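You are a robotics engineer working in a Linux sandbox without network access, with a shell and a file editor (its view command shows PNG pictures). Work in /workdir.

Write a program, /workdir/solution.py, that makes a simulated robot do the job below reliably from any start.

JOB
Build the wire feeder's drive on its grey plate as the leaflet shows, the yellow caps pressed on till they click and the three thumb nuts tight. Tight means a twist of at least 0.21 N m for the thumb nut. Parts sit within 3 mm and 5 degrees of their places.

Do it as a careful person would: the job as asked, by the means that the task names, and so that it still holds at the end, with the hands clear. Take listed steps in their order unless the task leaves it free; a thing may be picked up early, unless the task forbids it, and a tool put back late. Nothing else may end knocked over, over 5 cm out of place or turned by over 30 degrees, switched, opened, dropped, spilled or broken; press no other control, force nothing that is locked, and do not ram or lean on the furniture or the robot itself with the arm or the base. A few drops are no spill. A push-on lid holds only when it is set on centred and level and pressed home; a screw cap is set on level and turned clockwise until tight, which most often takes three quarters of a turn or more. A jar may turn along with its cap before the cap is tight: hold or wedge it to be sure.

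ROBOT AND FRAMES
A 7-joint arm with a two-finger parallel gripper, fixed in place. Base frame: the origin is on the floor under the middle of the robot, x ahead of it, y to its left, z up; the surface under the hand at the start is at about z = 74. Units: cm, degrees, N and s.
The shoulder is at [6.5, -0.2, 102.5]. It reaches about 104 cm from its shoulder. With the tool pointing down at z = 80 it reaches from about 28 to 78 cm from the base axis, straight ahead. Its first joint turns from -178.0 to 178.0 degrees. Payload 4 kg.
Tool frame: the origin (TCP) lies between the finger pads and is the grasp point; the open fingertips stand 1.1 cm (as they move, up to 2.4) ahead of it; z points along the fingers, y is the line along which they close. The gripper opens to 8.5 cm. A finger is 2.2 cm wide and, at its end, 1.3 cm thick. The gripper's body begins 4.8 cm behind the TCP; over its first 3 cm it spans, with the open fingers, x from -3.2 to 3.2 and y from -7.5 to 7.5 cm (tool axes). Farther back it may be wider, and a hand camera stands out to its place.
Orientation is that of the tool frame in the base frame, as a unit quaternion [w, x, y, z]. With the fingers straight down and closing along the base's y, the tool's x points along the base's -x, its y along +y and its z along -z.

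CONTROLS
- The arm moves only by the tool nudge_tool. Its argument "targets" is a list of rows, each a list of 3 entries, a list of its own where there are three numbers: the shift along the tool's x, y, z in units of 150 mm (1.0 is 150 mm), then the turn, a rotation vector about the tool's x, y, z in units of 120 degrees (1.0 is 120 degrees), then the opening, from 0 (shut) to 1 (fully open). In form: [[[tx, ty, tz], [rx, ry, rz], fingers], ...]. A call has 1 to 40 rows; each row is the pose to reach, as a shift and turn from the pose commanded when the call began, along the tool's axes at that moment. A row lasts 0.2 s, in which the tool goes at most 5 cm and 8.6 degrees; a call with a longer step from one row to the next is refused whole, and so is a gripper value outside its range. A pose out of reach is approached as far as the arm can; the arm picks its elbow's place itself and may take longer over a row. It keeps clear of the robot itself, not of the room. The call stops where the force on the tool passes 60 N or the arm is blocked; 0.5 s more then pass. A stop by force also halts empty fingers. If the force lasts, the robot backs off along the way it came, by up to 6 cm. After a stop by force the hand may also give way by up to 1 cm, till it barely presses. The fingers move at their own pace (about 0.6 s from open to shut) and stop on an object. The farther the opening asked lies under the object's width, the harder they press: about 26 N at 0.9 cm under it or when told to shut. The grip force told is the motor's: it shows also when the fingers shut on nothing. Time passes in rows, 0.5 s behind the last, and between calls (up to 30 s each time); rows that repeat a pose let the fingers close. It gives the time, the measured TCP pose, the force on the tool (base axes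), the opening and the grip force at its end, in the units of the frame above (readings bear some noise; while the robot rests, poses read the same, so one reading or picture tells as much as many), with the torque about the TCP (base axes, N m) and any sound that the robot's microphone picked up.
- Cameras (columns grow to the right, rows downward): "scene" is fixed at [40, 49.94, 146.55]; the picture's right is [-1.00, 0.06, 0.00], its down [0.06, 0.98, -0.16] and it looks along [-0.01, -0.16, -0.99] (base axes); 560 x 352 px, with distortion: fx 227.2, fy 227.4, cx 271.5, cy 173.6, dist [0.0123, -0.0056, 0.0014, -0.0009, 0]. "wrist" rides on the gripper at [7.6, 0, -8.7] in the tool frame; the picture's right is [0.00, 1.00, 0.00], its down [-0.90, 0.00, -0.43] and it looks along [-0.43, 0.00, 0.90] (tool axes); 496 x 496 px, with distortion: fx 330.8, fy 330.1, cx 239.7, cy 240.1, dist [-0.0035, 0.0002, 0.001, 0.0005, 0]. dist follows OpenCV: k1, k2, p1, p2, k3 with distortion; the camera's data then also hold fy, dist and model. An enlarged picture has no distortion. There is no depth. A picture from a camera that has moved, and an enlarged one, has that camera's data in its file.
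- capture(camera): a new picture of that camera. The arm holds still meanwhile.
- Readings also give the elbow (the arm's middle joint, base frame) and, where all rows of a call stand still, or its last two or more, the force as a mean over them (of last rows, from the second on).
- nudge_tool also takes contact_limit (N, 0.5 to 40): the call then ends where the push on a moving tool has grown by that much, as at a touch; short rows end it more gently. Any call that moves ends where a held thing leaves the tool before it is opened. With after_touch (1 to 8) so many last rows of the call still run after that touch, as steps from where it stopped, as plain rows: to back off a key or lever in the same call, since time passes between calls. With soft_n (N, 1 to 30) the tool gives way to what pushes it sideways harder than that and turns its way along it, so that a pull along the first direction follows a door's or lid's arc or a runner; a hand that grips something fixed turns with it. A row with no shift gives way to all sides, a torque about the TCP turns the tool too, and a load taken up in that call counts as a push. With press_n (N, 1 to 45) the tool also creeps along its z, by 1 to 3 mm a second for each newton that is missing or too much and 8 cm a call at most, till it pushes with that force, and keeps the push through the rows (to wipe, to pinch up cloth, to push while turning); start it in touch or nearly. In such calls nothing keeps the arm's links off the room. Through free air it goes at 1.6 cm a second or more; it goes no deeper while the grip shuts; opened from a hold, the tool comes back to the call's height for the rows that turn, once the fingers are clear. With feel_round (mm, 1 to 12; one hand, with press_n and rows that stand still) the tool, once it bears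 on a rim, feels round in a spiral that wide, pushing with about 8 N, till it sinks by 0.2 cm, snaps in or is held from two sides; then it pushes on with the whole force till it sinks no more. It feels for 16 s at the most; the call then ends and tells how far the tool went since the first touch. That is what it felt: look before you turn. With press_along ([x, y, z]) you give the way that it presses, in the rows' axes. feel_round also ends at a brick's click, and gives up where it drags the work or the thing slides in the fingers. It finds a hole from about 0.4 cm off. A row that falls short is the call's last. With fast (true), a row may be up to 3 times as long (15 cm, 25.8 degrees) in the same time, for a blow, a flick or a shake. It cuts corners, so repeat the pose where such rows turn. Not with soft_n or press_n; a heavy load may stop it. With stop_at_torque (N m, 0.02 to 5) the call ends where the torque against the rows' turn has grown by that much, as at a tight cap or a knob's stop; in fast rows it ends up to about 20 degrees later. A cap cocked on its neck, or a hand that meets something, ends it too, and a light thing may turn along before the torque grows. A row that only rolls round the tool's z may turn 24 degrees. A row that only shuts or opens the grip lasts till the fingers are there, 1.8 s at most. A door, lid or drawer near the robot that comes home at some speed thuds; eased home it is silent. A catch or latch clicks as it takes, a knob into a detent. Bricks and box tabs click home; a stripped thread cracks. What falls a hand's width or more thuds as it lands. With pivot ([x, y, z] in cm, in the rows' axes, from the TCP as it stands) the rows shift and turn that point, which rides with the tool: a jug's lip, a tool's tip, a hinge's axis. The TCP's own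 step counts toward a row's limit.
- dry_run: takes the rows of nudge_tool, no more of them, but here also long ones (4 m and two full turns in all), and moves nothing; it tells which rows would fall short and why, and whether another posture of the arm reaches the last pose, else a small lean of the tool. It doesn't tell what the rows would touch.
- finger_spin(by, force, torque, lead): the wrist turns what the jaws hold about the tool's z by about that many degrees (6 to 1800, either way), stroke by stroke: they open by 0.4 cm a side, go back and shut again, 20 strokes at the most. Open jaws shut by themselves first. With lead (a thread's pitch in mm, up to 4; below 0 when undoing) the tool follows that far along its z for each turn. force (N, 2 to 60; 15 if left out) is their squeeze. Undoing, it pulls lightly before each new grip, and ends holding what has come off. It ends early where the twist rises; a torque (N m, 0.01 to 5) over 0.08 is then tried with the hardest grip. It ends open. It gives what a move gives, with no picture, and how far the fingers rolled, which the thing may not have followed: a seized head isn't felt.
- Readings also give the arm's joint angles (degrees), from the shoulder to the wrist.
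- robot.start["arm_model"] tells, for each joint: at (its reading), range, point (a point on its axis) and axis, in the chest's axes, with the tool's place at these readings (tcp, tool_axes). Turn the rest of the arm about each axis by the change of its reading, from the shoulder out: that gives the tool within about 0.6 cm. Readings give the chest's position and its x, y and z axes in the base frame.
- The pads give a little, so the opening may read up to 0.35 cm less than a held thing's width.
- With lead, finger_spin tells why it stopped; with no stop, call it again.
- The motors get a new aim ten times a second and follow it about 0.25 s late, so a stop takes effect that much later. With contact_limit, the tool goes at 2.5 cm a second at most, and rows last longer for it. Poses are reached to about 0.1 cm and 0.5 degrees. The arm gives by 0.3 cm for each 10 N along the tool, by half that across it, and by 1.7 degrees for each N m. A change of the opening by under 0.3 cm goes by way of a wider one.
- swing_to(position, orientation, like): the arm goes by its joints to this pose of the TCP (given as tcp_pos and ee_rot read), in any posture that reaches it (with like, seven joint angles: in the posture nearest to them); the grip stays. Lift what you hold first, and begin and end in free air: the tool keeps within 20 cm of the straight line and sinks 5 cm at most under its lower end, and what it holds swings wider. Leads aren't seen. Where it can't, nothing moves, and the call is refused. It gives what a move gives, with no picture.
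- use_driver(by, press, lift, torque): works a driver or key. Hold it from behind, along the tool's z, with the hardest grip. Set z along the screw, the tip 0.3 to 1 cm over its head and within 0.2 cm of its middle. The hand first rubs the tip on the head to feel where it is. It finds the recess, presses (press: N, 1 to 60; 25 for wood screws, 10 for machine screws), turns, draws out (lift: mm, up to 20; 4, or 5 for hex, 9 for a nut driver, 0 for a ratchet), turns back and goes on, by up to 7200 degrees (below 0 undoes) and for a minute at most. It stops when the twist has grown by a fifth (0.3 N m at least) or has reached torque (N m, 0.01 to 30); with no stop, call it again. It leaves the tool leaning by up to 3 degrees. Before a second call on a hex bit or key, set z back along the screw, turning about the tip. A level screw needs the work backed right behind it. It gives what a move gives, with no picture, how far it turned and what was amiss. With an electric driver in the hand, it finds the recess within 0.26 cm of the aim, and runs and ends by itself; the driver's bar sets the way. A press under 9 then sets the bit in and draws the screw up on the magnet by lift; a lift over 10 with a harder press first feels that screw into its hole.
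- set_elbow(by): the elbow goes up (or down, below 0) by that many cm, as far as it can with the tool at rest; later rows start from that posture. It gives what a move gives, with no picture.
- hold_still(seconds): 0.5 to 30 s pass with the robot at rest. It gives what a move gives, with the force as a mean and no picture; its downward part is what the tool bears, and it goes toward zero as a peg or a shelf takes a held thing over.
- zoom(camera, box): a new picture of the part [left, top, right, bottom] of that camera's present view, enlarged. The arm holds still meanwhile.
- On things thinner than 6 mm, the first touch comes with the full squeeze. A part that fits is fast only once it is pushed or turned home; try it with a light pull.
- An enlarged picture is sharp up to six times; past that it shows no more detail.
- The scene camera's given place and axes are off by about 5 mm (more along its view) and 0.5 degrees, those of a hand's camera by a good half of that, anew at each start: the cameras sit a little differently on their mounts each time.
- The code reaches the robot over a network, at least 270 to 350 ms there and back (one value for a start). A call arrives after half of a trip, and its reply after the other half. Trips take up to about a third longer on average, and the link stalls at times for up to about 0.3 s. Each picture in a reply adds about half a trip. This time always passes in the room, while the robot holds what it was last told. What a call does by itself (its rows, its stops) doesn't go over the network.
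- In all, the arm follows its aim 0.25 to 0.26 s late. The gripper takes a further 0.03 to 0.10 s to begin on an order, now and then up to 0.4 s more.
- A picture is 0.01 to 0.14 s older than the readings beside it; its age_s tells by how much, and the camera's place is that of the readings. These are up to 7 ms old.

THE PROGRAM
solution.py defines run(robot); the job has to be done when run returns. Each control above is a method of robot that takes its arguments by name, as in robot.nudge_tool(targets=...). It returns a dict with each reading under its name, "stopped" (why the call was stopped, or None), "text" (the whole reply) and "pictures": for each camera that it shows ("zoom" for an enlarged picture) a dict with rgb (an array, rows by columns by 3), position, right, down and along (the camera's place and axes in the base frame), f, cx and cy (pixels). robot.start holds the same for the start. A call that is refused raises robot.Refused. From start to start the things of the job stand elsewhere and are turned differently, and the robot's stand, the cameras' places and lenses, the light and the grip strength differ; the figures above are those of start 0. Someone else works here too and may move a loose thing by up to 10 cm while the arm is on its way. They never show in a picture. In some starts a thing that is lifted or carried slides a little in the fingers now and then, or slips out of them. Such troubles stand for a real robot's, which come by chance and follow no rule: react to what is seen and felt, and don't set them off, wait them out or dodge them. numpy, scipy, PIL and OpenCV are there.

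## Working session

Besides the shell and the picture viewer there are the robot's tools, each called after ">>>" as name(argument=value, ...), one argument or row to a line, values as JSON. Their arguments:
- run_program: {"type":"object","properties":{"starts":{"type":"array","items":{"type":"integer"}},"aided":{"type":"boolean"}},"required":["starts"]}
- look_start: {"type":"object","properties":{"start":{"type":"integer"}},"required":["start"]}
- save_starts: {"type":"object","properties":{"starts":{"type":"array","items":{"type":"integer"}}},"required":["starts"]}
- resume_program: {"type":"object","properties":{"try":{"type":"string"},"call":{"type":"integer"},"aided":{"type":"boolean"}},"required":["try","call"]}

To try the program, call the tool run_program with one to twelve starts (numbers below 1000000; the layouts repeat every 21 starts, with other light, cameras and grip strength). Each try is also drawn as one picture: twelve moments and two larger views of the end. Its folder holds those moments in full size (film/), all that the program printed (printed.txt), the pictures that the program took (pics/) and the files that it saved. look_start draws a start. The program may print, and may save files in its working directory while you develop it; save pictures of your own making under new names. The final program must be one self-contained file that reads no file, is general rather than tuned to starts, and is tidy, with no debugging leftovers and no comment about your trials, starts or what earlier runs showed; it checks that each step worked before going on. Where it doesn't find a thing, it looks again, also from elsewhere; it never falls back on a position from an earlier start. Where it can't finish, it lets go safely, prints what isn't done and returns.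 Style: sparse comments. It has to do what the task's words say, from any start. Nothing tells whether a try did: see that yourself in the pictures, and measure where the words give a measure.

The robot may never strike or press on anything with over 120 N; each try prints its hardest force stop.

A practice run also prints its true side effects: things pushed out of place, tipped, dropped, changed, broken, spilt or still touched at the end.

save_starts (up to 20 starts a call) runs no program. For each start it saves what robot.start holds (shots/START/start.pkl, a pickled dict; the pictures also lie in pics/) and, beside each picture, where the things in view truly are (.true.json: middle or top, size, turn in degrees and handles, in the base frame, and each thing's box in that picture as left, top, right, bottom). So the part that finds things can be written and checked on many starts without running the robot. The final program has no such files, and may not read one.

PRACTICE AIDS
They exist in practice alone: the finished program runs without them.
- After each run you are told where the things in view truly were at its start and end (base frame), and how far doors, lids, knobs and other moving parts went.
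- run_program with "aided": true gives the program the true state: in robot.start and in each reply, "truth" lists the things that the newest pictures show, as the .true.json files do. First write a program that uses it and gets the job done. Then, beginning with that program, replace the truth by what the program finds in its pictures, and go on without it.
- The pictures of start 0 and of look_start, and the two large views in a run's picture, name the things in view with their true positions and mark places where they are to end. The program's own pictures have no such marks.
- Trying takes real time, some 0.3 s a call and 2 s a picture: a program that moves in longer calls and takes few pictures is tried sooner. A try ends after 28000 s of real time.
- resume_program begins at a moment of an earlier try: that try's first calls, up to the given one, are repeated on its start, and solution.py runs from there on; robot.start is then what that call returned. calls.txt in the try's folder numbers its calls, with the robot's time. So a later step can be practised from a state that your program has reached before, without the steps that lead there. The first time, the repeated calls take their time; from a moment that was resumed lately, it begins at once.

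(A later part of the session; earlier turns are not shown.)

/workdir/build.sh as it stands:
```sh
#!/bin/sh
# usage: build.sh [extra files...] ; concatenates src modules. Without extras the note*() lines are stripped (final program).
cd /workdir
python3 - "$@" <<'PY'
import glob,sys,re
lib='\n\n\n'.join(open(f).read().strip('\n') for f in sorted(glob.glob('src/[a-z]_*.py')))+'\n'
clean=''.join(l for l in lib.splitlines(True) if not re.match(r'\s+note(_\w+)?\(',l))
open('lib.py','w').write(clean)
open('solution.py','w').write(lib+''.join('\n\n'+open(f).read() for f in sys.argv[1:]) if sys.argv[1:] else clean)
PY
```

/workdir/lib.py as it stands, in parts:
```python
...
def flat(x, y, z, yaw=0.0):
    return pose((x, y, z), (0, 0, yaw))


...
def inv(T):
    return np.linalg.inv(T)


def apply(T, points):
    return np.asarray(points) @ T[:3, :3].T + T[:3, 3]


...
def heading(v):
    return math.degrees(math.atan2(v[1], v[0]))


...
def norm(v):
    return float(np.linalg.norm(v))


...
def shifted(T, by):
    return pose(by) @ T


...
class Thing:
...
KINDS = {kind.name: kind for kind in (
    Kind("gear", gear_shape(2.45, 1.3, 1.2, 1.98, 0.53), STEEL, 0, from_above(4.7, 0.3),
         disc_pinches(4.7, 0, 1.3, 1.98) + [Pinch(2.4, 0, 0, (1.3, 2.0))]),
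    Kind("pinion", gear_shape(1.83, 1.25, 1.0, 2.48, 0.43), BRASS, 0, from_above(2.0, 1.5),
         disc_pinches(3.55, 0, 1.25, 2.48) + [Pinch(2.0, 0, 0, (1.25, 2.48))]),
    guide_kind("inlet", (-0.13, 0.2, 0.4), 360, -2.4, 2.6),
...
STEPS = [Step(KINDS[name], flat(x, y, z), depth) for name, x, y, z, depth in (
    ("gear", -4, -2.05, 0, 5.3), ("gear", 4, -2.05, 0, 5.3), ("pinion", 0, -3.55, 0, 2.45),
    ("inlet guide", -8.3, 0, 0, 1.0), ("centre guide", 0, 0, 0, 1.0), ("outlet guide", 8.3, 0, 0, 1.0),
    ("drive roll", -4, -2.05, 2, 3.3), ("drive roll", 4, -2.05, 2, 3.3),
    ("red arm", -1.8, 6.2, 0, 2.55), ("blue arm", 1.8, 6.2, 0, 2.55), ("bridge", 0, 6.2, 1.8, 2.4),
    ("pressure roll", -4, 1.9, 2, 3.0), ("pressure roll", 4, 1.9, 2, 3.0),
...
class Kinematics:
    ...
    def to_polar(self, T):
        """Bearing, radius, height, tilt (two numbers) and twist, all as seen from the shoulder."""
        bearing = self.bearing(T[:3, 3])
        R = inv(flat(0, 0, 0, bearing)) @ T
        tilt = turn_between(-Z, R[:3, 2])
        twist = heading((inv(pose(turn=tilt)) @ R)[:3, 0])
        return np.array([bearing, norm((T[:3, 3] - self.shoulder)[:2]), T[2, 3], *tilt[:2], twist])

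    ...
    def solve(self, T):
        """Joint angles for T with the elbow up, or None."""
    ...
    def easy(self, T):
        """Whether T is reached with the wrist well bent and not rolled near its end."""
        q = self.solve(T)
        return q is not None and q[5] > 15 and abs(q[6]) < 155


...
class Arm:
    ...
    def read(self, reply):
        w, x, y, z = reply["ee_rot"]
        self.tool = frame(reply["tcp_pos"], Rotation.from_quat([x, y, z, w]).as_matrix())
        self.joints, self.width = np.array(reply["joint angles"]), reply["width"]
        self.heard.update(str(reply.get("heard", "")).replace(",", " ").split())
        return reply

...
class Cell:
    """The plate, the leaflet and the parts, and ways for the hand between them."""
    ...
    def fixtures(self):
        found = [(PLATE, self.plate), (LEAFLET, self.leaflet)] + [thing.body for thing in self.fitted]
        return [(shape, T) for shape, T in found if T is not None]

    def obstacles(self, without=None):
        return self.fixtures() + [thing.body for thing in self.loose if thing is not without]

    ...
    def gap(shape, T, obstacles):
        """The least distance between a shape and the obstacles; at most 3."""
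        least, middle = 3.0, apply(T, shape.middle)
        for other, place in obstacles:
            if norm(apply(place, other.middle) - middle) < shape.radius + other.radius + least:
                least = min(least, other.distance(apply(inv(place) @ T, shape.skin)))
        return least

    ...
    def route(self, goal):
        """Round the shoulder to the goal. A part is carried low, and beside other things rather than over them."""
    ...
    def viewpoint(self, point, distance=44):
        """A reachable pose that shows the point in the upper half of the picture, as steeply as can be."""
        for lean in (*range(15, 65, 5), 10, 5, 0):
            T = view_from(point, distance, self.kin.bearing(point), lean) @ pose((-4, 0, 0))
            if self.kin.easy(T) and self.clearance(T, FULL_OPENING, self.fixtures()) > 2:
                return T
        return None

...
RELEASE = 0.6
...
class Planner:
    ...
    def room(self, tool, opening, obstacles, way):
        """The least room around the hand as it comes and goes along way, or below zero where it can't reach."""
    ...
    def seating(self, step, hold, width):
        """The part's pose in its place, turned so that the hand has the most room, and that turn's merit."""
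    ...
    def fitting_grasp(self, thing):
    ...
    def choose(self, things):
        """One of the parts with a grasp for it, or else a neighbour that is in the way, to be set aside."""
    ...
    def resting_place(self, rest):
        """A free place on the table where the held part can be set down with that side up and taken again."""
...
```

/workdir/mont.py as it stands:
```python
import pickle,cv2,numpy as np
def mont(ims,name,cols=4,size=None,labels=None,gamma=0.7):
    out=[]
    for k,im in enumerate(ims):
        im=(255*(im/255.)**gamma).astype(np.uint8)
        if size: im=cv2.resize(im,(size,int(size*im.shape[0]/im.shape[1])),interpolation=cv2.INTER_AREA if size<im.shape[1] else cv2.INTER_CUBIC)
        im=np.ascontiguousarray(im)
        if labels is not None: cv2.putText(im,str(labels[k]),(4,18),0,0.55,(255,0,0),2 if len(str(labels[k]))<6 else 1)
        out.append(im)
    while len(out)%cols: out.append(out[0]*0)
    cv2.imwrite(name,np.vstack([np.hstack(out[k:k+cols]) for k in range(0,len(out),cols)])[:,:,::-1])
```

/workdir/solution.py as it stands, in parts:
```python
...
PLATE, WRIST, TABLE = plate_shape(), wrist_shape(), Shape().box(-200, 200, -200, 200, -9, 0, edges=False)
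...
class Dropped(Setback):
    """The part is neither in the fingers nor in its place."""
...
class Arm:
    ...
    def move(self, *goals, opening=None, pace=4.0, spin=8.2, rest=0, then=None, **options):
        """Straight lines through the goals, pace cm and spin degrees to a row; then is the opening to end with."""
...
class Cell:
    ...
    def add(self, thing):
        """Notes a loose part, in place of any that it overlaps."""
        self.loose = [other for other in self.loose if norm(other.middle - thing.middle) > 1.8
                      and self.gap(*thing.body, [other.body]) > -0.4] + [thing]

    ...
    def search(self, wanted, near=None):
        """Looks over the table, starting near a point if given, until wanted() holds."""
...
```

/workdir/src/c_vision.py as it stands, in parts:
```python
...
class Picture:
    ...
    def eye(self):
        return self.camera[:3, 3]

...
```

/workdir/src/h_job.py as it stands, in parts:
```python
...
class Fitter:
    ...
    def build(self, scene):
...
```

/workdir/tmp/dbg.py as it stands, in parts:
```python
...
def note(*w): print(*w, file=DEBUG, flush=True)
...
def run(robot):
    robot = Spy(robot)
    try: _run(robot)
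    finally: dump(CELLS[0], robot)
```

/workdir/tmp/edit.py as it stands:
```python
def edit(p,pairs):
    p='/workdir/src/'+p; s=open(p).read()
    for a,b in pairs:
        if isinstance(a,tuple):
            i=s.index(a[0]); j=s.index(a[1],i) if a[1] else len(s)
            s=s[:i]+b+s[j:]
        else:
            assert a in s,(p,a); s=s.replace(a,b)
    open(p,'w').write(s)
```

```bash
cd /workdir && cat > tmp/t9.py <<'E'
exec(open('/workdir/dev.py').read())
import types
def fake(name):
    d=pickle.load(open(f'/workdir/runs/{name}/log.pkl','rb'))
    arm=types.SimpleNamespace(kin=Kinematics(d['start']),aim=np.eye(4),held=None,width=0,opening=8.5,joints=np.zeros(7),can_follow=lambda p:True)
    c=Cell(arm); c.plate,c.leaflet=d['plate'],d['leaflet']; c.loose=[Thing(KINDS[k],T) for k,T in d.get('first') or d['loose']]
    c.loose=[t for t in c.loose if c.gap(*t.body,c.fixtures())>-2]
    for t in c.loose:
        if t.tilt<1: t.T=flat(*t.T[:3,3],heading(t.T[:3,0]))
    c.ground=[t.middle for t in c.loose]
    return d,arm,c,Planner(c)
if __name__=='__main__':
  for name in sys.argv[1:]:
    d,arm,c,pl=fake(name); print(name,len(c.loose),c.kin.solve(c.viewpoint(apply(c.plate,(0,2,0)),36))); T0=time.time()
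    for step in STEPS:
        t0=time.time()
        ths=sorted((t for t in c.loose if t.kind is step.kind),key=lambda t:norm(t.middle-c.plate[:3,3]))
        try: th,g=pl.choose(ths)
        except Setback as e: print('  NO GRASP',e,c.kin.to_polar(ths[0].T)[:2],(inv(c.plate)@ths[0].T)[:3,3]); c.loose.remove(ths[0]); c.fitted.append(Thing(step.kind,c.plate@step.place)); continue
        c.loose.remove(th); s='' if c.kin.easy(th.T@g.hold) else 'HARD %s'%c.kin.solve(th.T@g.hold).round()
        if g.rest is not None:
            arm.held=Thing(th.kind,inv(g.hold)); arm.width=g.width; arm.aim=th.T@g.hold; s+=' FETCH %s %s w%s %s'%(th.kind.name,c.kin.to_polar(arm.aim).round(0),g.width,g.rest)
            th=Thing(th.kind,pl.resting_place(g.rest)); arm.held=None; g=pl.fitting_grasp(th); s+=' -> %s'%(inv(c.plate)@th.T)[:2,3]
            if g is None: print('  NO 2nd GRASP',step.kind.name,s); continue
        place,merit=pl.seating(step,g.hold,g.width)
        arm.held=Thing(th.kind,inv(g.hold)); arm.opening=max(0,g.width-1.3); arm.aim=shifted(th.T@g.hold,2.5*Z); arm.joints[6]=c.kin.to_polar(arm.aim)[5]
        t1=time.time(); path=c.route(shifted(place@g.hold,(step.depth+2.5)*Z)); t2=time.time(); arm.held=None
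        if 'HARD' in s or place is None or len(sys.argv)==2: print('  ',step.kind.name,s,'seat',(round(heading((inv(c.plate)@place@g.hold)[:3,0])),round(pl.room(place@g.hold,g.width+RELEASE,c.obstacles(),Z),2)),round(t1-t0,1),round(t2-t1,1),[round((T@inv(g.hold))[2,3]-74) for T in path[1:]] if len(sys.argv)==2 else '')
        c.fitted.append(Thing(step.kind,c.plate@step.place))
    print('   time',round(time.time()-T0))
E
python3 tmp/t9.py 018_start0 | cut -c1-210 & python3 tmp/t9.py 018_start9 018_start11 018_start13 018_start5 018_start14 > tmp/o2.txt; wait; cut -c1-200 tmp/o2.txt
```

```text
018_start0 20 [ 52.197   5.291   0.    102.156  -0.067  57.554   0.27 ]
   gear  seat (165, np.float64(0.41)) 1.6 2.6 [3, 3, 3, 3, 4, 6, 10, 10, 13, 15, 15, 15, 15, 15]
   gear  seat (160, np.float64(0.41)) 1.1 3.8 [3, 4, 4, 4, 4, 6, 10, 10, 10, 12, 15, 15, 15, 15, 15, 15, 15]
   pinion  seat (-180, np.float64(0.46)) 1.1 3.3 [5, 10, 10, 10, 10, 10, 5, 3, 3, 3, 3, 3, 5, 10, 10, 12, 12, 12, 12, 12]
   inlet guide  seat (180, np.float64(0.57)) 0.1 5.9 [3, 3, 3, 3, 3, 3, 3, 3, 3, 4, 4, 4, 4, 6, 6, 9, 10, 10, 10, 10, 10, 12, 12, 12, 12, 12, 12, 12, 12, 11]
   centre guide  seat (180, np.float64(0.45)) 0.1 2.3 [3, 3, 3, 3, 4, 4, 4, 4, 7, 10, 12, 12, 12, 12, 12, 12, 11]
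   outlet guide  FETCH outlet guide [ 89.  71.  79.  -7.  -7. -45.] w1.56 [0. 0. 1.] -> [-31.925  -3.001] seat (0, np.float64(0.57)) 0.7 4.9 [3, 3, 4, 4, 4, 4, 4, 4, 3, 4, 5, 10, 10, 10, 12, 12, 12, 15, 15, 15,
   drive roll  seat (-175, np.float64(0.38)) 1.0 3.3 [3, 3, 3, 3, 3, 3, 4, 9, 10, 13, 13, 13, 13, 15, 15, 15, 15, 15]
   drive roll  seat (175, np.float64(0.38)) 0.9 3.6 [3, 3, 3, 3, 3, 3, 3, 3, 3, 3, 4, 6, 7, 10, 12, 13, 15, 15, 15, 15, 15]
   red arm  seat (180, np.float64(0.38)) 0.1 5.7 [3, 3, 3, 5, 10, 10, 10, 10, 12, 12, 12, 12, 12, 15, 15, 15, 15, 15, 15, 15, 15, 12]
   blue arm  seat (0, np.float64(0.38)) 0.1 2.7 [3, 3, 3, 3, 3, 3, 3, 6, 6, 6, 6, 6, 6, 4, 5, 10, 10, 10, 12, 13, 14, 14, 14, 12]
   bridge  seat (180, np.float64(0.3)) 0.2 3.0 [3, 3, 3, 3, 3, 3, 3, 3, 3, 3, 3, 7, 12, 12, 12, 12, 13, 15, 15, 15, 15, 14]
   pressure roll HARD [ 53.  32.   0. 138.  75.   4.  82.] FETCH pressure roll [ 49.  33.  77.  -3.  -9. 161.] w3.55 [0. 0. 1.] -> [-23.   3.] seat (90, np.float64(0.42)) 26.6 2.9 [3, 7, 12, 15, 15, 15, 15, 15,
   pressure roll  seat (90, np.float64(0.42)) 1.0 4.8 [10, 13, 13, 15, 15, 15, 15, 15]
   cap  seat (100, np.float64(0.39)) 1.2 4.3 [6, 6, 6, 6, 10, 10, 13, 13, 15, 15, 15, 15]
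   cap  seat (90, np.float64(0.39)) 0.8 2.3 [3, 3, 3, 3, 4, 9, 10, 12, 13, 15, 15, 15, 15]
   lever  seat (100, np.float64(0.28)) 0.8 6.4 [3, 3, 3, 3, 3, 3, 3, 6, 6, 6, 9, 10, 10, 12, 12, 12, 12, 13, 13, 13, 12]
   lever  FETCH lever [28. 66. 77.  0.  0. 21.] w0.7 [0. 0. 1.] -> [18.067 12.45 ] seat (80, np.float64(0.28)) 2.8 5.6 [3, 3, 3, 3, 3, 4, 4, 4, 4, 9, 10, 10, 10, 10, 10, 12, 12, 12, 12, 12, 13, 13, 13, 12]
   nut  seat (105, np.float64(0.76)) 0.9 5.5 [10, 10, 13, 15, 15, 15, 15, 15, 15]
   nut  seat (90, np.float64(0.76)) 0.4 5.4 [3, 5, 10, 12, 12, 15, 15, 15, 15, 15, 15, 15, 15]
   nut  seat (95, np.float64(0.73)) 0.3 4.0 [3, 3, 5, 10, 12, 12, 13, 14, 14, 14, 14]
   time 124
018_start9 20 [45.614 18.023  0.    86.021 -0.05  60.945  0.181]
   cap HARD [ 44.  36.   0. 130.   5.  -6.  -3.] FETCH cap [ 44.  43.  77.   0. -20.   1.] w1.9 [0. 0. 1.] -> [-20.  -3.] seat (95, np.float64(0.39)) 24.6 2.0 
   time 107
018_start11 20 [45.681 11.422  0.    94.847 -0.059 58.727  0.218]
   time 85
018_start13 20 [50.933 18.409  0.    85.253 -0.054 61.341  0.197]
   time 112
018_start5 20 [40.303 18.207  0.    85.678 -0.051 61.117  0.204]
   time 117
018_start14 20 [56.067 19.399  0.    83.813 -0.052 61.791  0.193]
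   time 103
```

```bash
cd /workdir && cat > tmp/stress.py <<'E'
RATE = 0.35
_travel = Cell.travel
STATE = dict(rng=None, done=set())
def travel(self, goal):
    arm = self.arm
    if STATE['rng'] is None: STATE['rng'] = np.random.default_rng(int(arm.lens['rgb'].sum()))
    rng, k = STATE['rng'], len(self.fitted)
    if arm.held and k not in STATE['done'] and norm((goal[:3, 3] - self.plate[:3, 3])[:2]) < 12:
        STATE['done'].add(k)
        if rng.random() < RATE:
            path = self.route(goal)
            n = int(rng.uniform(2, len(path) - 1))
            arm.move(*path[:n], pace=2.5)
            held, arm.held = arm.held, None
            note('TESTDROP', held.kind.name, (inv(self.plate) @ arm.aim @ held.T)[:3, 3])
            arm.move(*path[n:n + 2], pace=2.5, opening=min(8.5, arm.width + 1.5), rest=3)
            raise Dropped('test drop')
    _travel(self, goal)
Cell.travel = travel
E
cat > tmp/ev.py <<'E'
import sys,re,glob
W=int(sys.argv[2]) if len(sys.argv)>2 else 130
for d in sorted(glob.glob(f'runs/{sys.argv[1]}*')):
    L=[l.rstrip() for l in open(d+'/debug.txt')]
    steps=sum(l.startswith('===') for l in L)
    print('##',d,'steps',steps,open(d+'/printed.txt').read().strip()[:90].replace('\n',' '))
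    step='';last=None;n=0;out=[]
    for l in L:
        m=re.match(r'   \[(\d+) ',l)
        if m: n=m.group(1)
        elif l.startswith('==='): step=l[9:].rsplit(' ',1)[0]; out=[]
        elif l.startswith('survey') and not l.startswith('survey 20'): print('  ',l)
        elif l.startswith(('DROPPED','SETBACK','FELT','TESTDROP','SECOND','ERROR','ON PLATE [')) and 'test drop' not in l or l.startswith('grasp') and not re.search(r'\] 0 ',l):
            l=re.sub(r'(\.\d)\d+',r'\1',l); l=re.sub(r' +',' ',l).replace('slipped out of the fingers','')
            if l!=last: print('  ',n,step,'|',l[:W])
            last=l
        elif l.startswith('SLID'):
            v=[float(x) for x in re.findall(r'-?\d+\.\d*',l)]
            if max(map(abs,v[5:8]))>0.5 or max(map(abs,v[8:11]))>6: print('  ',n,step,'|',re.sub(r' +',' ',re.sub(r'(\.\d\d)\d+',r'\1',l))[:W])
E
./build.sh tmp/dbg.py tmp/stress.py && python3 -c "import ast;ast.parse(open('solution.py').read())"
```

```text
(no output)
```

>>> run_program(
  starts=[0,9,11,13,3,6,8,12,15,1],
  aided=true,
)

```text
start 0: the program ran to its end; ended at 1958 s after 871 calls; force stops 0; side effects: none; picture: runs/020_start0/film.png
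truly, at the start (base frame, cm): brass pinion middle [18.0, 46.4, 75.3], turned 135.0 degrees; drive gear middle [18.4, 30.6, 75.0], turned -48.0 degrees; grooved drive roll middle [15.3, 52.5, 75.0], turned 62.0 degrees; drive gear middle [12.0, 63.9, 75.0], turned 81.0 degrees; grooved drive roll middle [2.5, 49.1, 75.0], turned 180.0 degrees; inlet guide middle [57.7, 32.3, 76.0], turned 118.0 degrees; centre guide middle [3.3, 60.6, 76.0], turned -34.0 degrees; outlet guide middle [7.8, 71.5, 76.0], turned 44.0 degrees; pressure arm middle [45.5, 15.7, 76.5], turned 175.0 degrees; pressure roll middle [28.0, 25.3, 75.0], turned 148.0 degrees; tension lever middle [33.9, 52.9, 75.1], turned 76.0 degrees; pressure arm middle [75.9, 12.0, 76.5], turned 43.0 degrees; pressure roll middle [45.2, 42.7, 75.0], turned 158.0 degrees; tension lever middle [63.6, 30.2, 75.1], turned 139.0 degrees; pivot bridge middle [56.7, -2.1, 74.5], turned 3.0 degrees; retaining cap middle [59.6, 17.6, 74.8], turned 67.0 degrees
truly, at the end (base frame, cm): brass pinion middle [29.1, 31.2, 82.3], turned -174.0 degrees; drive gear middle [27.4, 35.1, 82.0], turned 33.0 degrees; grooved drive roll middle [27.3, 35.1, 84.0], turned 124.0 degrees; drive gear middle [33.0, 29.5, 82.0], turned 105.0 degrees; grooved drive roll middle [33.0, 29.4, 84.0], turned -136.0 degrees; inlet guide middle [25.8, 39.5, 83.0], turned -45.0 degrees; centre guide middle [31.6, 33.7, 83.0], turned -45.0 degrees; outlet guide middle [37.5, 27.8, 83.0], turned -45.0 degrees; pressure arm middle [30.6, 40.3, 83.5], turned -45.0 degrees; pressure roll middle [30.1, 37.9, 84.0], turned -17.0 degrees; tension lever middle [30.2, 44.7, 82.1], turned -45.0 degrees; pressure arm middle [38.2, 32.7, 83.5], turned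 -45.0 degrees; pressure roll middle [35.7, 32.2, 84.0], turned -36.0 degrees; tension lever middle [42.6, 32.3, 82.1], turned -45.0 degrees; pivot bridge middle [36.0, 38.1, 83.3], turned 135.0 degrees; retaining cap middle [35.8, 32.2, 85.8], turned 97.0 degrees
The drive is built: all parts are seated, both caps have clicked and the three nuts are tight.

start 9: the program ran to its end; ended at 1604 s after 679 calls; force stops 0; side effects: none; picture: runs/020_start9/film.png
truly, at the start (base frame, cm): brass pinion middle [29.2, 45.6, 75.3], turned 108.0 degrees; drive gear middle [33.5, 57.1, 75.0], turned 150.0 degrees; grooved drive roll middle [52.8, 50.4, 75.0], turned 100.0 degrees; drive gear middle [25.3, 54.6, 75.0], turned 52.0 degrees; grooved drive roll middle [30.5, 66.6, 75.0], turned 76.0 degrees; inlet guide middle [33.9, 84.0, 76.0], turned 40.0 degrees; centre guide middle [4.8, 61.8, 76.0], turned -160.0 degrees; outlet guide middle [13.5, 68.9, 76.0], turned -22.0 degrees; pressure arm middle [63.5, 21.0, 76.5], turned -49.0 degrees; pressure roll middle [56.6, 14.3, 75.0], turned 31.0 degrees; tension lever middle [49.7, 17.1, 75.1], turned -64.0 degrees; pressure arm middle [73.4, 3.0, 76.5], turned -40.0 degrees; pressure roll middle [79.5, 40.5, 75.0], turned 33.0 degrees; tension lever middle [62.9, 39.0, 75.1], turned 19.0 degrees; pivot bridge middle [56.4, 29.7, 74.5], turned -140.0 degrees; retaining cap middle [37.3, 30.4, 74.8], turned 13.0 degrees
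truly, at the end (base frame, cm): brass pinion middle [29.2, 45.6, 75.3], turned 108.0 degrees; drive gear middle [37.9, 38.6, 82.0], turned -155.0 degrees; grooved drive roll middle [52.8, 50.4, 75.0], turned 100.0 degrees; drive gear middle [43.6, 33.0, 82.0], turned -42.0 degrees; grooved drive roll middle [30.5, 66.6, 75.0], turned 76.0 degrees; inlet guide middle [33.9, 84.0, 76.0], turned 40.0 degrees; centre guide middle [4.8, 61.8, 76.0], turned -160.0 degrees; outlet guide middle [13.5, 68.9, 76.0], turned -22.0 degrees; pressure arm middle [63.5, 21.0, 76.5], turned -49.0 degrees; pressure roll middle [56.6, 14.3, 75.0], turned 31.0 degrees; tension lever middle [49.7, 17.1, 75.1], turned -64.0 degrees; pressure arm middle [73.4, 3.0, 76.5], turned -40.0 degrees; pressure roll middle [79.5, 40.5, 75.0], turned 33.0 degrees; tension lever middle [62.9, 39.0, 75.1], turned 19.0 degrees; pivot bridge middle [56.4, 29.7, 74.5], turned -140.0 degrees; retaining cap middle [37.3, 30.4, 74.8], turned 13.0 degrees
Stopped: the fingers missed the gear. Not fitted: gear, pinion, inlet guide, centre guide, outlet guide, drive roll, drive roll, red arm, blue arm, bridge, pressure roll, pressure roll, cap, cap, lever, lever, nut, nut, nut.

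start 11: the program ran to its end; ended at 1466 s after 790 calls; force stops 0; side effects: fd pinion on the floor; picture: runs/020_start11/film.png
truly, at the start (base frame, cm): brass pinion middle [20.1, 38.7, 75.3], turned -60.0 degrees; drive gear middle [32.6, 21.6, 75.0], turned 69.0 degrees; grooved drive roll middle [1.8, 59.5, 75.0], turned 176.0 degrees; drive gear middle [18.7, 74.5, 75.0], turned -152.0 degrees; grooved drive roll middle [11.3, 46.3, 75.0], turned -45.0 degrees; inlet guide middle [28.6, 44.3, 76.0], turned 10.0 degrees; centre guide middle [27.2, 50.8, 76.0], turned 22.0 degrees; outlet guide middle [29.2, 58.8, 76.0], turned -83.0 degrees; pressure arm middle [78.9, 3.4, 76.5], turned 87.0 degrees; pressure roll middle [51.4, 41.5, 75.0], turned -113.0 degrees; tension lever middle [58.1, 28.0, 75.1], turned -158.0 degrees; pressure arm middle [63.7, -2.5, 76.5], turned -45.0 degrees; pressure roll middle [58.2, 38.0, 75.0], turned 78.0 degrees; tension lever middle [52.5, 10.7, 75.1], turned -109.0 degrees; pivot bridge middle [70.1, 15.6, 74.5], turned 97.0 degrees; retaining cap middle [59.7, 13.6, 74.8], turned 2.0 degrees
truly, at the end (base frame, cm): drive gear middle [34.4, 35.1, 82.0], turned -174.0 degrees; grooved drive roll middle [1.8, 59.5, 75.0], turned 176.0 degrees; drive gear middle [40.1, 29.4, 82.0], turned -117.0 degrees; grooved drive roll middle [11.3, 46.3, 75.0], turned -45.0 degrees; inlet guide middle [28.6, 44.3, 76.0], turned 10.0 degrees; centre guide middle [27.2, 50.8, 76.0], turned 22.0 degrees; outlet guide middle [29.2, 58.8, 76.0], turned -83.0 degrees; pressure arm middle [78.9, 3.4, 76.5], turned 87.0 degrees; pressure roll middle [51.4, 41.5, 75.0], turned -113.0 degrees; tension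 lever middle [58.1, 28.0, 75.1], turned -158.0 degrees; pressure arm middle [63.7, -2.5, 76.5], turned -45.0 degrees; pressure roll middle [58.2, 38.0, 75.0], turned 78.0 degrees; tension lever middle [52.5, 10.7, 75.1], turned -109.0 degrees; pivot bridge middle [70.1, 15.6, 74.5], turned 97.0 degrees; retaining cap middle [59.7, 13.6, 74.8], turned 2.0 degrees; retaining cap middle [57.3, 19.3, 74.8], turned -105.0 degrees
Stopped: no pinion was found. Not fitted: pinion, inlet guide, centre guide, outlet guide, drive roll, drive roll, red arm, blue arm, bridge, pressure roll, pressure roll, cap, cap, lever, lever, nut, nut, nut.

start 13: the program ran to its end; ended at 1715 s after 909 calls; force stops 0; side effects: none; picture: runs/020_start13/film.png
truly, at the start (base frame, cm): brass pinion middle [9.7, 55.6, 75.3], turned -7.0 degrees; drive gear middle [13.3, 76.5, 75.0], turned 117.0 degrees; grooved drive roll middle [26.0, 53.0, 75.0], turned -175.0 degrees; drive gear middle [7.8, 71.1, 75.0], turned -140.0 degrees; grooved drive roll middle [31.3, 59.8, 75.0], turned 165.0 degrees; inlet guide middle [18.8, 48.2, 76.0], turned 53.0 degrees; centre guide middle [53.4, 52.6, 76.0], turned 170.0 degrees; outlet guide middle [24.7, 69.1, 76.0], turned 29.0 degrees; pressure arm middle [46.1, 20.6, 76.5], turned 38.0 degrees; pressure roll middle [61.4, 15.7, 75.0], turned 88.0 degrees; tension lever middle [55.1, 28.6, 75.1], turned -37.0 degrees; pressure arm middle [67.9, 26.3, 76.5], turned -98.0 degrees; pressure roll middle [30.5, 36.6, 75.0], turned -95.0 degrees; tension lever middle [79.7, 7.2, 75.1], turned 125.0 degrees; pivot bridge middle [81.6, 24.7, 74.5], turned -51.0 degrees; retaining cap middle [67.5, 39.9, 74.8], turned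 -84.0 degrees
truly, at the end (base frame, cm): brass pinion middle [9.7, 55.6, 75.3], turned -7.0 degrees; drive gear middle [34.4, 42.1, 82.0], turned 141.0 degrees; grooved drive roll middle [26.0, 53.1, 75.0], turned -175.0 degrees; drive gear middle [32.5, 49.0, 75.6], turned -88.0 degrees; grooved drive roll middle [31.3, 59.8, 75.0], turned 165.0 degrees; inlet guide middle [18.8, 48.2, 76.0], turned 53.0 degrees; centre guide middle [53.4, 52.6, 76.0], turned 170.0 degrees; outlet guide middle [24.7, 69.1, 76.0], turned 29.0 degrees; pressure arm middle [46.1, 20.6, 76.5], turned 38.0 degrees; pressure roll middle [61.4, 15.7, 75.0], turned 88.0 degrees; tension lever middle [55.1, 28.6, 75.1], turned -37.0 degrees; pressure arm middle [67.9, 26.3, 76.5], turned -98.0 degrees; pressure roll middle [30.5, 36.6, 75.0], turned -95.0 degrees; tension lever middle [79.7, 7.2, 75.1], turned 125.0 degrees; pivot bridge middle [81.6, 24.7, 74.5], turned -51.0 degrees; retaining cap middle [67.5, 39.9, 74.8], turned -84.0 degrees
Stopped: no gear was found. Not fitted: gear, pinion, inlet guide, centre guide, outlet guide, drive roll, drive roll, red arm, blue arm, bridge, pressure roll, pressure roll, cap, cap, lever, lever, nut, nut, nut.

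start 3: the program ran to its end; ended at 889 s after 365 calls; force stops 0; side effects: none; picture: runs/020_start3/film.png
truly, at the start (base frame, cm): brass pinion middle [45.3, 8.7, 75.3], turned -6.0 degrees; drive gear middle [33.6, 45.8, 75.0], turned -158.0 degrees; grooved drive roll middle [35.0, 27.1, 75.0], turned 135.0 degrees; drive gear middle [22.5, 34.0, 75.0], turned -142.0 degrees; grooved drive roll middle [37.0, 18.6, 75.0], turned -12.0 degrees; inlet guide middle [43.1, 42.1, 76.0], turned 34.0 degrees; centre guide middle [21.8, 49.6, 76.0], turned -158.0 degrees; outlet guide middle [38.8, 34.6, 76.0], turned -81.0 degrees; pressure arm middle [65.9, -2.9, 76.5], turned -124.0 degrees; pressure roll middle [82.2, 1.7, 75.0], turned 142.0 degrees; tension lever middle [75.4, 11.1, 75.1], turned 176.0 degrees; pressure arm middle [78.5, -7.2, 76.5], turned 109.0 degrees; pressure roll middle [51.0, -4.9, 75.0], turned -142.0 degrees; tension lever middle [61.9, 25.0, 75.1], turned 19.0 degrees; pivot bridge middle [92.7, -10.9, 74.5], turned 143.0 degrees; retaining cap middle [45.6, 1.9, 74.8], turned 130.0 degrees
truly, at the end (base frame, cm): brass pinion middle [50.3, 10.0, 82.3], turned -91.0 degrees; drive gear middle [54.2, 8.2, 82.0], turned 154.0 degrees; grooved drive roll middle [54.2, 8.2, 84.0], turned 40.0 degrees; drive gear middle [48.5, 13.9, 82.0], turned 139.0 degrees; grooved drive roll middle [48.6, 13.9, 84.0], turned -23.0 degrees; inlet guide middle [47.0, 18.3, 83.0], turned -45.0 degrees; centre guide middle [52.8, 12.6, 83.0], turned 135.0 degrees; outlet guide middle [58.8, 6.6, 83.0], turned -45.0 degrees; pressure arm middle [51.9, 19.1, 83.5], turned -45.0 degrees; pressure roll middle [82.2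, 1.7, 75.0], turned 142.0 degrees; tension lever middle [75.4, 11.1, 75.1], turned 176.0 degrees; pressure arm middle [59.5, 11.5, 83.5], turned -45.0 degrees; pressure roll middle [51.0, -4.9, 75.0], turned -142.0 degrees; tension lever middle [61.9, 25.0, 75.1], turned 19.0 degrees; pivot bridge middle [92.7, -10.9, 74.5], turned 143.0 degrees; retaining cap middle [45.6, 1.9, 74.8], turned 130.0 degrees
Stopped: the bridge can't be grasped where it lies. Not fitted: bridge, pressure roll, pressure roll, cap, cap, lever, lever, nut, nut, nut.

start 6: the program ran to its end; ended at 618 s after 278 calls; force stops 0; side effects: none; picture: runs/020_start6/film.png
truly, at the start (base frame, cm): brass pinion middle [32.1, 32.4, 75.3], turned -60.0 degrees; drive gear middle [9.5, 75.5, 75.0], turned 124.0 degrees; grooved drive roll middle [47.6, 52.4, 75.0], turned 173.0 degrees; drive gear middle [15.2, 51.9, 75.0], turned -61.0 degrees; grooved drive roll middle [21.9, 70.5, 75.0], turned 103.0 degrees; inlet guide middle [33.1, 63.4, 76.0], turned -140.0 degrees; centre guide middle [21.0, 58.0, 76.0], turned 115.0 degrees; outlet guide middle [-2.2, 66.4, 76.0], turned 119.0 degrees; pressure arm middle [49.1, 26.0, 76.5], turned 88.0 degrees; pressure roll middle [83.9, 21.4, 75.0], turned -77.0 degrees; tension lever middle [62.7, 28.1, 75.1], turned 65.0 degrees; pressure arm middle [58.3, 17.8, 76.5], turned 142.0 degrees; pressure roll middle [75.2, 7.8, 75.0], turned -178.0 degrees; tension lever middle [70.1, 19.2, 75.1], turned -104.0 degrees; pivot bridge middle [67.7, 42.1, 74.5], turned -116.0 degrees; retaining cap middle [74.4, 48.0, 74.8], turned -71.0 degrees
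truly, at the end (base frame, cm): brass pinion middle [36.1, 38.3, 82.3], turned -16.0 degrees; drive gear middle [40.1, 36.5, 82.0], turned 152.0 degrees; grooved drive roll middle [47.6, 52.4, 75.0], turned 173.0 degrees; drive gear middle [34.4, 42.2, 82.0], turned -2.0 degrees; grooved drive roll middle [21.9, 70.5, 75.0], turned 103.0 degrees; inlet guide middle [32.9, 46.6, 83.0], turned -45.0 degrees; centre guide middle [38.7, 40.8, 83.0], turned 135.0 degrees; outlet guide middle [41.4, 31.0, 81.8], turned -62.0 degrees; pressure arm middle [49.1, 26.0, 76.5], turned 88.0 degrees; pressure roll middle [83.9, 21.4, 75.0], turned -77.0 degrees; tension lever middle [62.7, 28.1, 75.1], turned 65.0 degrees; pressure arm middle [58.3, 17.8, 76.5], turned 142.0 degrees; pressure roll middle [75.2, 7.8, 75.0], turned -178.0 degrees; tension lever middle [70.1, 19.2, 75.1], turned -104.0 degrees; pivot bridge middle [67.7, 42.1, 74.5], turned -116.0 degrees; retaining cap middle [74.4, 48.0, 74.8], turned -71.0 degrees
Stopped: the outlet guide can't be grasped where it lies. Not fitted: outlet guide, drive roll, drive roll, red arm, blue arm, bridge, pressure roll, pressure roll, cap, cap, lever, lever, nut, nut, nut.

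start 8: the program ran to its end; ended at 683 s after 285 calls; force stops 0; side effects: none; picture: runs/020_start8/film.png
truly, at the start (base frame, cm): brass pinion middle [35.1, 38.8, 75.3], turned -176.0 degrees; drive gear middle [37.1, 24.5, 75.0], turned -133.0 degrees; grooved drive roll middle [58.5, 47.8, 75.0], turned -86.0 degrees; drive gear middle [44.1, 34.1, 75.0], turned 55.0 degrees; grooved drive roll middle [39.3, 46.1, 75.0], turned -125.0 degrees; inlet guide middle [34.0, 0.4, 76.0], turned -111.0 degrees; centre guide middle [57.0, 19.2, 76.0], turned 105.0 degrees; outlet guide middle [35.3, 13.7, 76.0], turned 46.0 degrees; pressure arm middle [43.9, -22.7, 76.5], turned 139.0 degrees; pressure roll middle [54.5, -19.9, 75.0], turned -118.0 degrees; tension lever middle [64.9, 2.5, 75.1], turned -163.0 degrees; pressure arm middle [43.7, -35.0, 76.5], turned 167.0 degrees; pressure roll middle [69.9, -31.3, 75.0], turned -127.0 degrees; tension lever middle [67.9, -42.9, 75.1], turned -63.0 degrees; pivot bridge middle [63.3, -9.9, 74.5], turned -33.0 degrees; retaining cap middle [55.3, -13.7, 74.8], turned 97.0 degrees
truly, at the end (base frame, cm): brass pinion middle [42.7, 1.5, 82.3], turned -153.0 degrees; drive gear middle [44.1, 5.5, 82.0], turned -103.0 degrees; grooved drive roll middle [58.5, 47.8, 75.0], turned -86.0 degrees; drive gear middle [44.2, -2.5, 82.0], turned -63.0 degrees; grooved drive roll middle [39.3, 46.1, 75.0], turned -125.0 degrees; inlet guide middle [46.2, 9.7, 83.0], turned -90.0 degrees; centre guide middle [49.7, 5.9, 81.8], turned -147.0 degrees; outlet guide middle [35.3, 13.7, 76.0], turned 46.0 degrees; pressure arm middle [43.9, -22.7, 76.5], turned 139.0 degrees; pressure roll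 middle [54.5, -19.9, 75.0], turned -118.0 degrees; tension lever middle [64.9, 2.5, 75.1], turned -163.0 degrees; pressure arm middle [43.7, -35.0, 76.5], turned 167.0 degrees; pressure roll middle [69.9, -31.3, 75.0], turned -127.0 degrees; tension lever middle [67.9, -42.9, 75.1], turned -63.0 degrees; pivot bridge middle [63.3, -9.9, 74.5], turned -33.0 degrees; retaining cap middle [55.3, -13.7, 74.8], turned 97.0 degrees
Stopped: the centre guide can't be grasped where it lies. Not fitted: centre guide, outlet guide, drive roll, drive roll, red arm, blue arm, bridge, pressure roll, pressure roll, cap, cap, lever, lever, nut, nut, nut.

start 12: the program ran to its end; ended at 1840 s after 813 calls; force stops 0; side effects: none; picture: runs/020_start12/film.png
truly, at the start (base frame, cm): brass pinion middle [10.2, 61.8, 75.3], turned -138.0 degrees; drive gear middle [29.8, 60.3, 75.0], turned 8.0 degrees; grooved drive roll middle [21.6, 73.9, 75.0], turned 149.0 degrees; drive gear middle [42.6, 57.7, 75.0], turned 18.0 degrees; grooved drive roll middle [37.0, 69.3, 75.0], turned -84.0 degrees; inlet guide middle [32.5, 43.4, 76.0], turned -5.0 degrees; centre guide middle [54.9, 43.9, 76.0], turned -44.0 degrees; outlet guide middle [15.0, 52.9, 76.0], turned 20.0 degrees; pressure arm middle [64.4, 29.0, 76.5], turned -132.0 degrees; pressure roll middle [58.1, 47.6, 75.0], turned -76.0 degrees; tension lever middle [85.0, 27.7, 75.1], turned 19.0 degrees; pressure arm middle [67.9, 7.0, 76.5], turned 40.0 degrees; pressure roll middle [51.3, 10.4, 75.0], turned 52.0 degrees; tension lever middle [82.8, 8.7, 75.1], turned 150.0 degrees; pivot bridge middle [58.5, 19.6, 74.5], turned -54.0 degrees; retaining cap middle [68.1, 22.0, 74.8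], turned 19.0 degrees
truly, at the end (base frame, cm): brass pinion middle [43.2, 31.2, 82.3], turned 87.0 degrees; drive gear middle [47.1, 29.5, 82.0], turned -89.0 degrees; grooved drive roll middle [47.2, 29.4, 84.0], turned -150.0 degrees; drive gear middle [41.5, 35.1, 82.0], turned -69.0 degrees; grooved drive roll middle [41.4, 35.1, 84.0], turned 176.0 degrees; inlet guide middle [39.9, 39.5, 83.0], turned -45.0 degrees; centre guide middle [45.7, 33.7, 83.0], turned 135.0 degrees; outlet guide middle [51.7, 27.8, 83.0], turned -45.0 degrees; pressure arm middle [44.8, 40.3, 83.5], turned -45.0 degrees; pressure roll middle [44.2, 37.8, 84.0], turned -46.0 degrees; tension lever middle [62.2, 13.0, 75.0], turned 58.0 degrees; pressure arm middle [52.3, 32.8, 83.5], turned -45.0 degrees; pressure roll middle [49.9, 32.2, 84.0], turned 90.0 degrees; tension lever middle [82.8, 8.7, 75.1], turned 150.0 degrees; pivot bridge middle [50.1, 38.1, 83.4], turned 135.0 degrees; retaining cap middle [44.3, 37.8, 85.8], turned 49.0 degrees
Stopped: test drop. Not fitted: lever, lever, nut, nut, nut.

start 15: the program ran to its end; ended at 2310 s after 975 calls; force stops 0; side effects: none; picture: runs/020_start15/film.png
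truly, at the start (base frame, cm): brass pinion middle [55.0, 33.8, 75.3], turned 94.0 degrees; drive gear middle [68.3, 37.3, 75.0], turned 33.0 degrees; grooved drive roll middle [38.0, 29.5, 75.0], turned -105.0 degrees; drive gear middle [48.8, 54.1, 75.0], turned -160.0 degrees; grooved drive roll middle [36.9, 54.7, 75.0], turned 127.0 degrees; inlet guide middle [63.6, 10.3, 76.0], turned -160.0 degrees; centre guide middle [34.5, 18.3, 76.0], turned -79.0 degrees; outlet guide middle [67.8, 56.5, 76.0], turned -89.0 degrees; pressure arm middle [42.4, -10.9, 76.5], turned -91.0 degrees; pressure roll middle [52.9, -7.3, 75.0], turned 135.0 degrees; tension lever middle [61.9, -1.7, 75.1], turned 139.0 degrees; pressure arm middle [43.9, -26.1, 76.5], turned -142.0 degrees; pressure roll middle [59.2, -39.0, 75.0], turned 11.0 degrees; tension lever middle [73.3, -22.2, 75.1], turned 91.0 degrees; pivot bridge middle [37.2, 8.3, 74.5], turned -40.0 degrees; retaining cap middle [33.8, -14.1, 74.8], turned -25.0 degrees
truly, at the end (base frame, cm): brass pinion middle [42.7, 11.5, 82.3], turned 154.0 degrees; drive gear middle [44.2, 15.5, 82.0], turned -79.0 degrees; grooved drive roll middle [38.0, 29.5, 75.0], turned -105.0 degrees; drive gear middle [44.2, 7.5, 82.0], turned -130.0 degrees; grooved drive roll middle [36.9, 54.7, 75.0], turned 127.0 degrees; inlet guide middle [53.1, 19.7, 83.0], turned -100.0 degrees; centre guide middle [34.5, 18.3, 76.0], turned -79.0 degrees; outlet guide middle [67.8, 56.5, 76.0], turned -89.0 degrees; pressure arm middle [42.4, -10.9, 76.5], turned -91.0 degrees; pressure roll middle [52.9, -7.3, 75.0], turned 135.0 degrees; tension lever middle [61.9, -1.7, 75.1], turned 139.0 degrees; pressure arm middle [43.9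, -26.1, 76.5], turned -142.0 degrees; pressure roll middle [59.2, -39.0, 75.0], turned 11.0 degrees; tension lever middle [73.3, -22.2, 75.1], turned 91.0 degrees; pivot bridge middle [37.2, 8.3, 74.5], turned -40.0 degrees; retaining cap middle [33.8, -14.1, 74.8], turned -25.0 degrees
Stopped: no inlet guide was found. Not fitted: inlet guide, centre guide, outlet guide, drive roll, drive roll, red arm, blue arm, bridge, pressure roll, pressure roll, cap, cap, lever, lever, nut, nut, nut.

start 1: the program ran to its end; ended at 459 s after 211 calls; force stops 0; side effects: none; picture: runs/020_start1/film.png
truly, at the start (base frame, cm): brass pinion middle [32.0, 61.3, 75.3], turned -55.0 degrees; drive gear middle [23.2, 74.8, 75.0], turned -12.0 degrees; grooved drive roll middle [24.3, 31.6, 75.0], turned 129.0 degrees; drive gear middle [13.7, 62.4, 75.0], turned 142.0 degrees; grooved drive roll middle [17.7, 50.5, 75.0], turned 38.0 degrees; inlet guide middle [32.6, 71.6, 76.0], turned -13.0 degrees; centre guide middle [-5.8, 64.0, 76.0], turned 141.0 degrees; outlet guide middle [24.2, 55.4, 76.0], turned -12.0 degrees; pressure arm middle [50.0, 16.2, 76.5], turned -65.0 degrees; pressure roll middle [30.3, 28.0, 75.0], turned 113.0 degrees; tension lever middle [75.7, 8.0, 75.1], turned -39.0 degrees; pressure arm middle [63.0, 11.6, 76.5], turned -172.0 degrees; pressure roll middle [47.0, 6.0, 75.0], turned 153.0 degrees; tension lever middle [60.3, 30.4, 75.1], turned 75.0 degrees; pivot bridge middle [72.6, 22.0, 74.5], turned -18.0 degrees; retaining cap middle [72.7, 32.8, 74.8], turned 33.0 degrees
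truly, at the end (base frame, cm): brass pinion middle [32.7, 34.7, 82.3], turned 3.0 degrees; drive gear middle [36.6, 33.0, 82.0], turned -23.0 degrees; grooved drive roll middle [24.3, 31.6, 75.0], turned 129.0 degrees; drive gear middle [30.9, 38.7, 82.0], turned 160.0 degrees; grooved drive roll middle [17.5, 50.5, 75.0], turned 36.0 degrees; inlet guide middle [32.6, 71.6, 76.0], turned -13.0 degrees; centre guide middle [-5.8, 64.0, 76.0], turned 141.0 degrees; outlet guide middle [24.2, 55.4, 76.0], turned -12.0 degrees; pressure arm middle [50.0, 16.2, 76.5], turned -65.0 degrees; pressure roll middle [30.3, 28.0, 75.0], turned 113.0 degrees; pressure arm middle [63.0, 11.6, 76.5], turned -172.0 degrees; pressure roll middle [47.0, 6.0, 75.0], turned 153.0 degrees; tension lever middle [60.3, 30.4, 75.1], turned 75.0 degrees; pivot bridge middle [72.6, 22.0, 74.5], turned -18.0 degrees; retaining cap middle [72.7, 32.8, 74.8], turned 33.0 degrees; retaining cap middle [36.0, 20.0, 74.8], turned 131.0 degrees
Stopped: the inlet guide can't be grasped where it lies. Not fitted: inlet guide, centre guide, outlet guide, drive roll, drive roll, red arm, blue arm, bridge, pressure roll, pressure roll, cap, cap, lever, lever, nut, nut, nut.
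```

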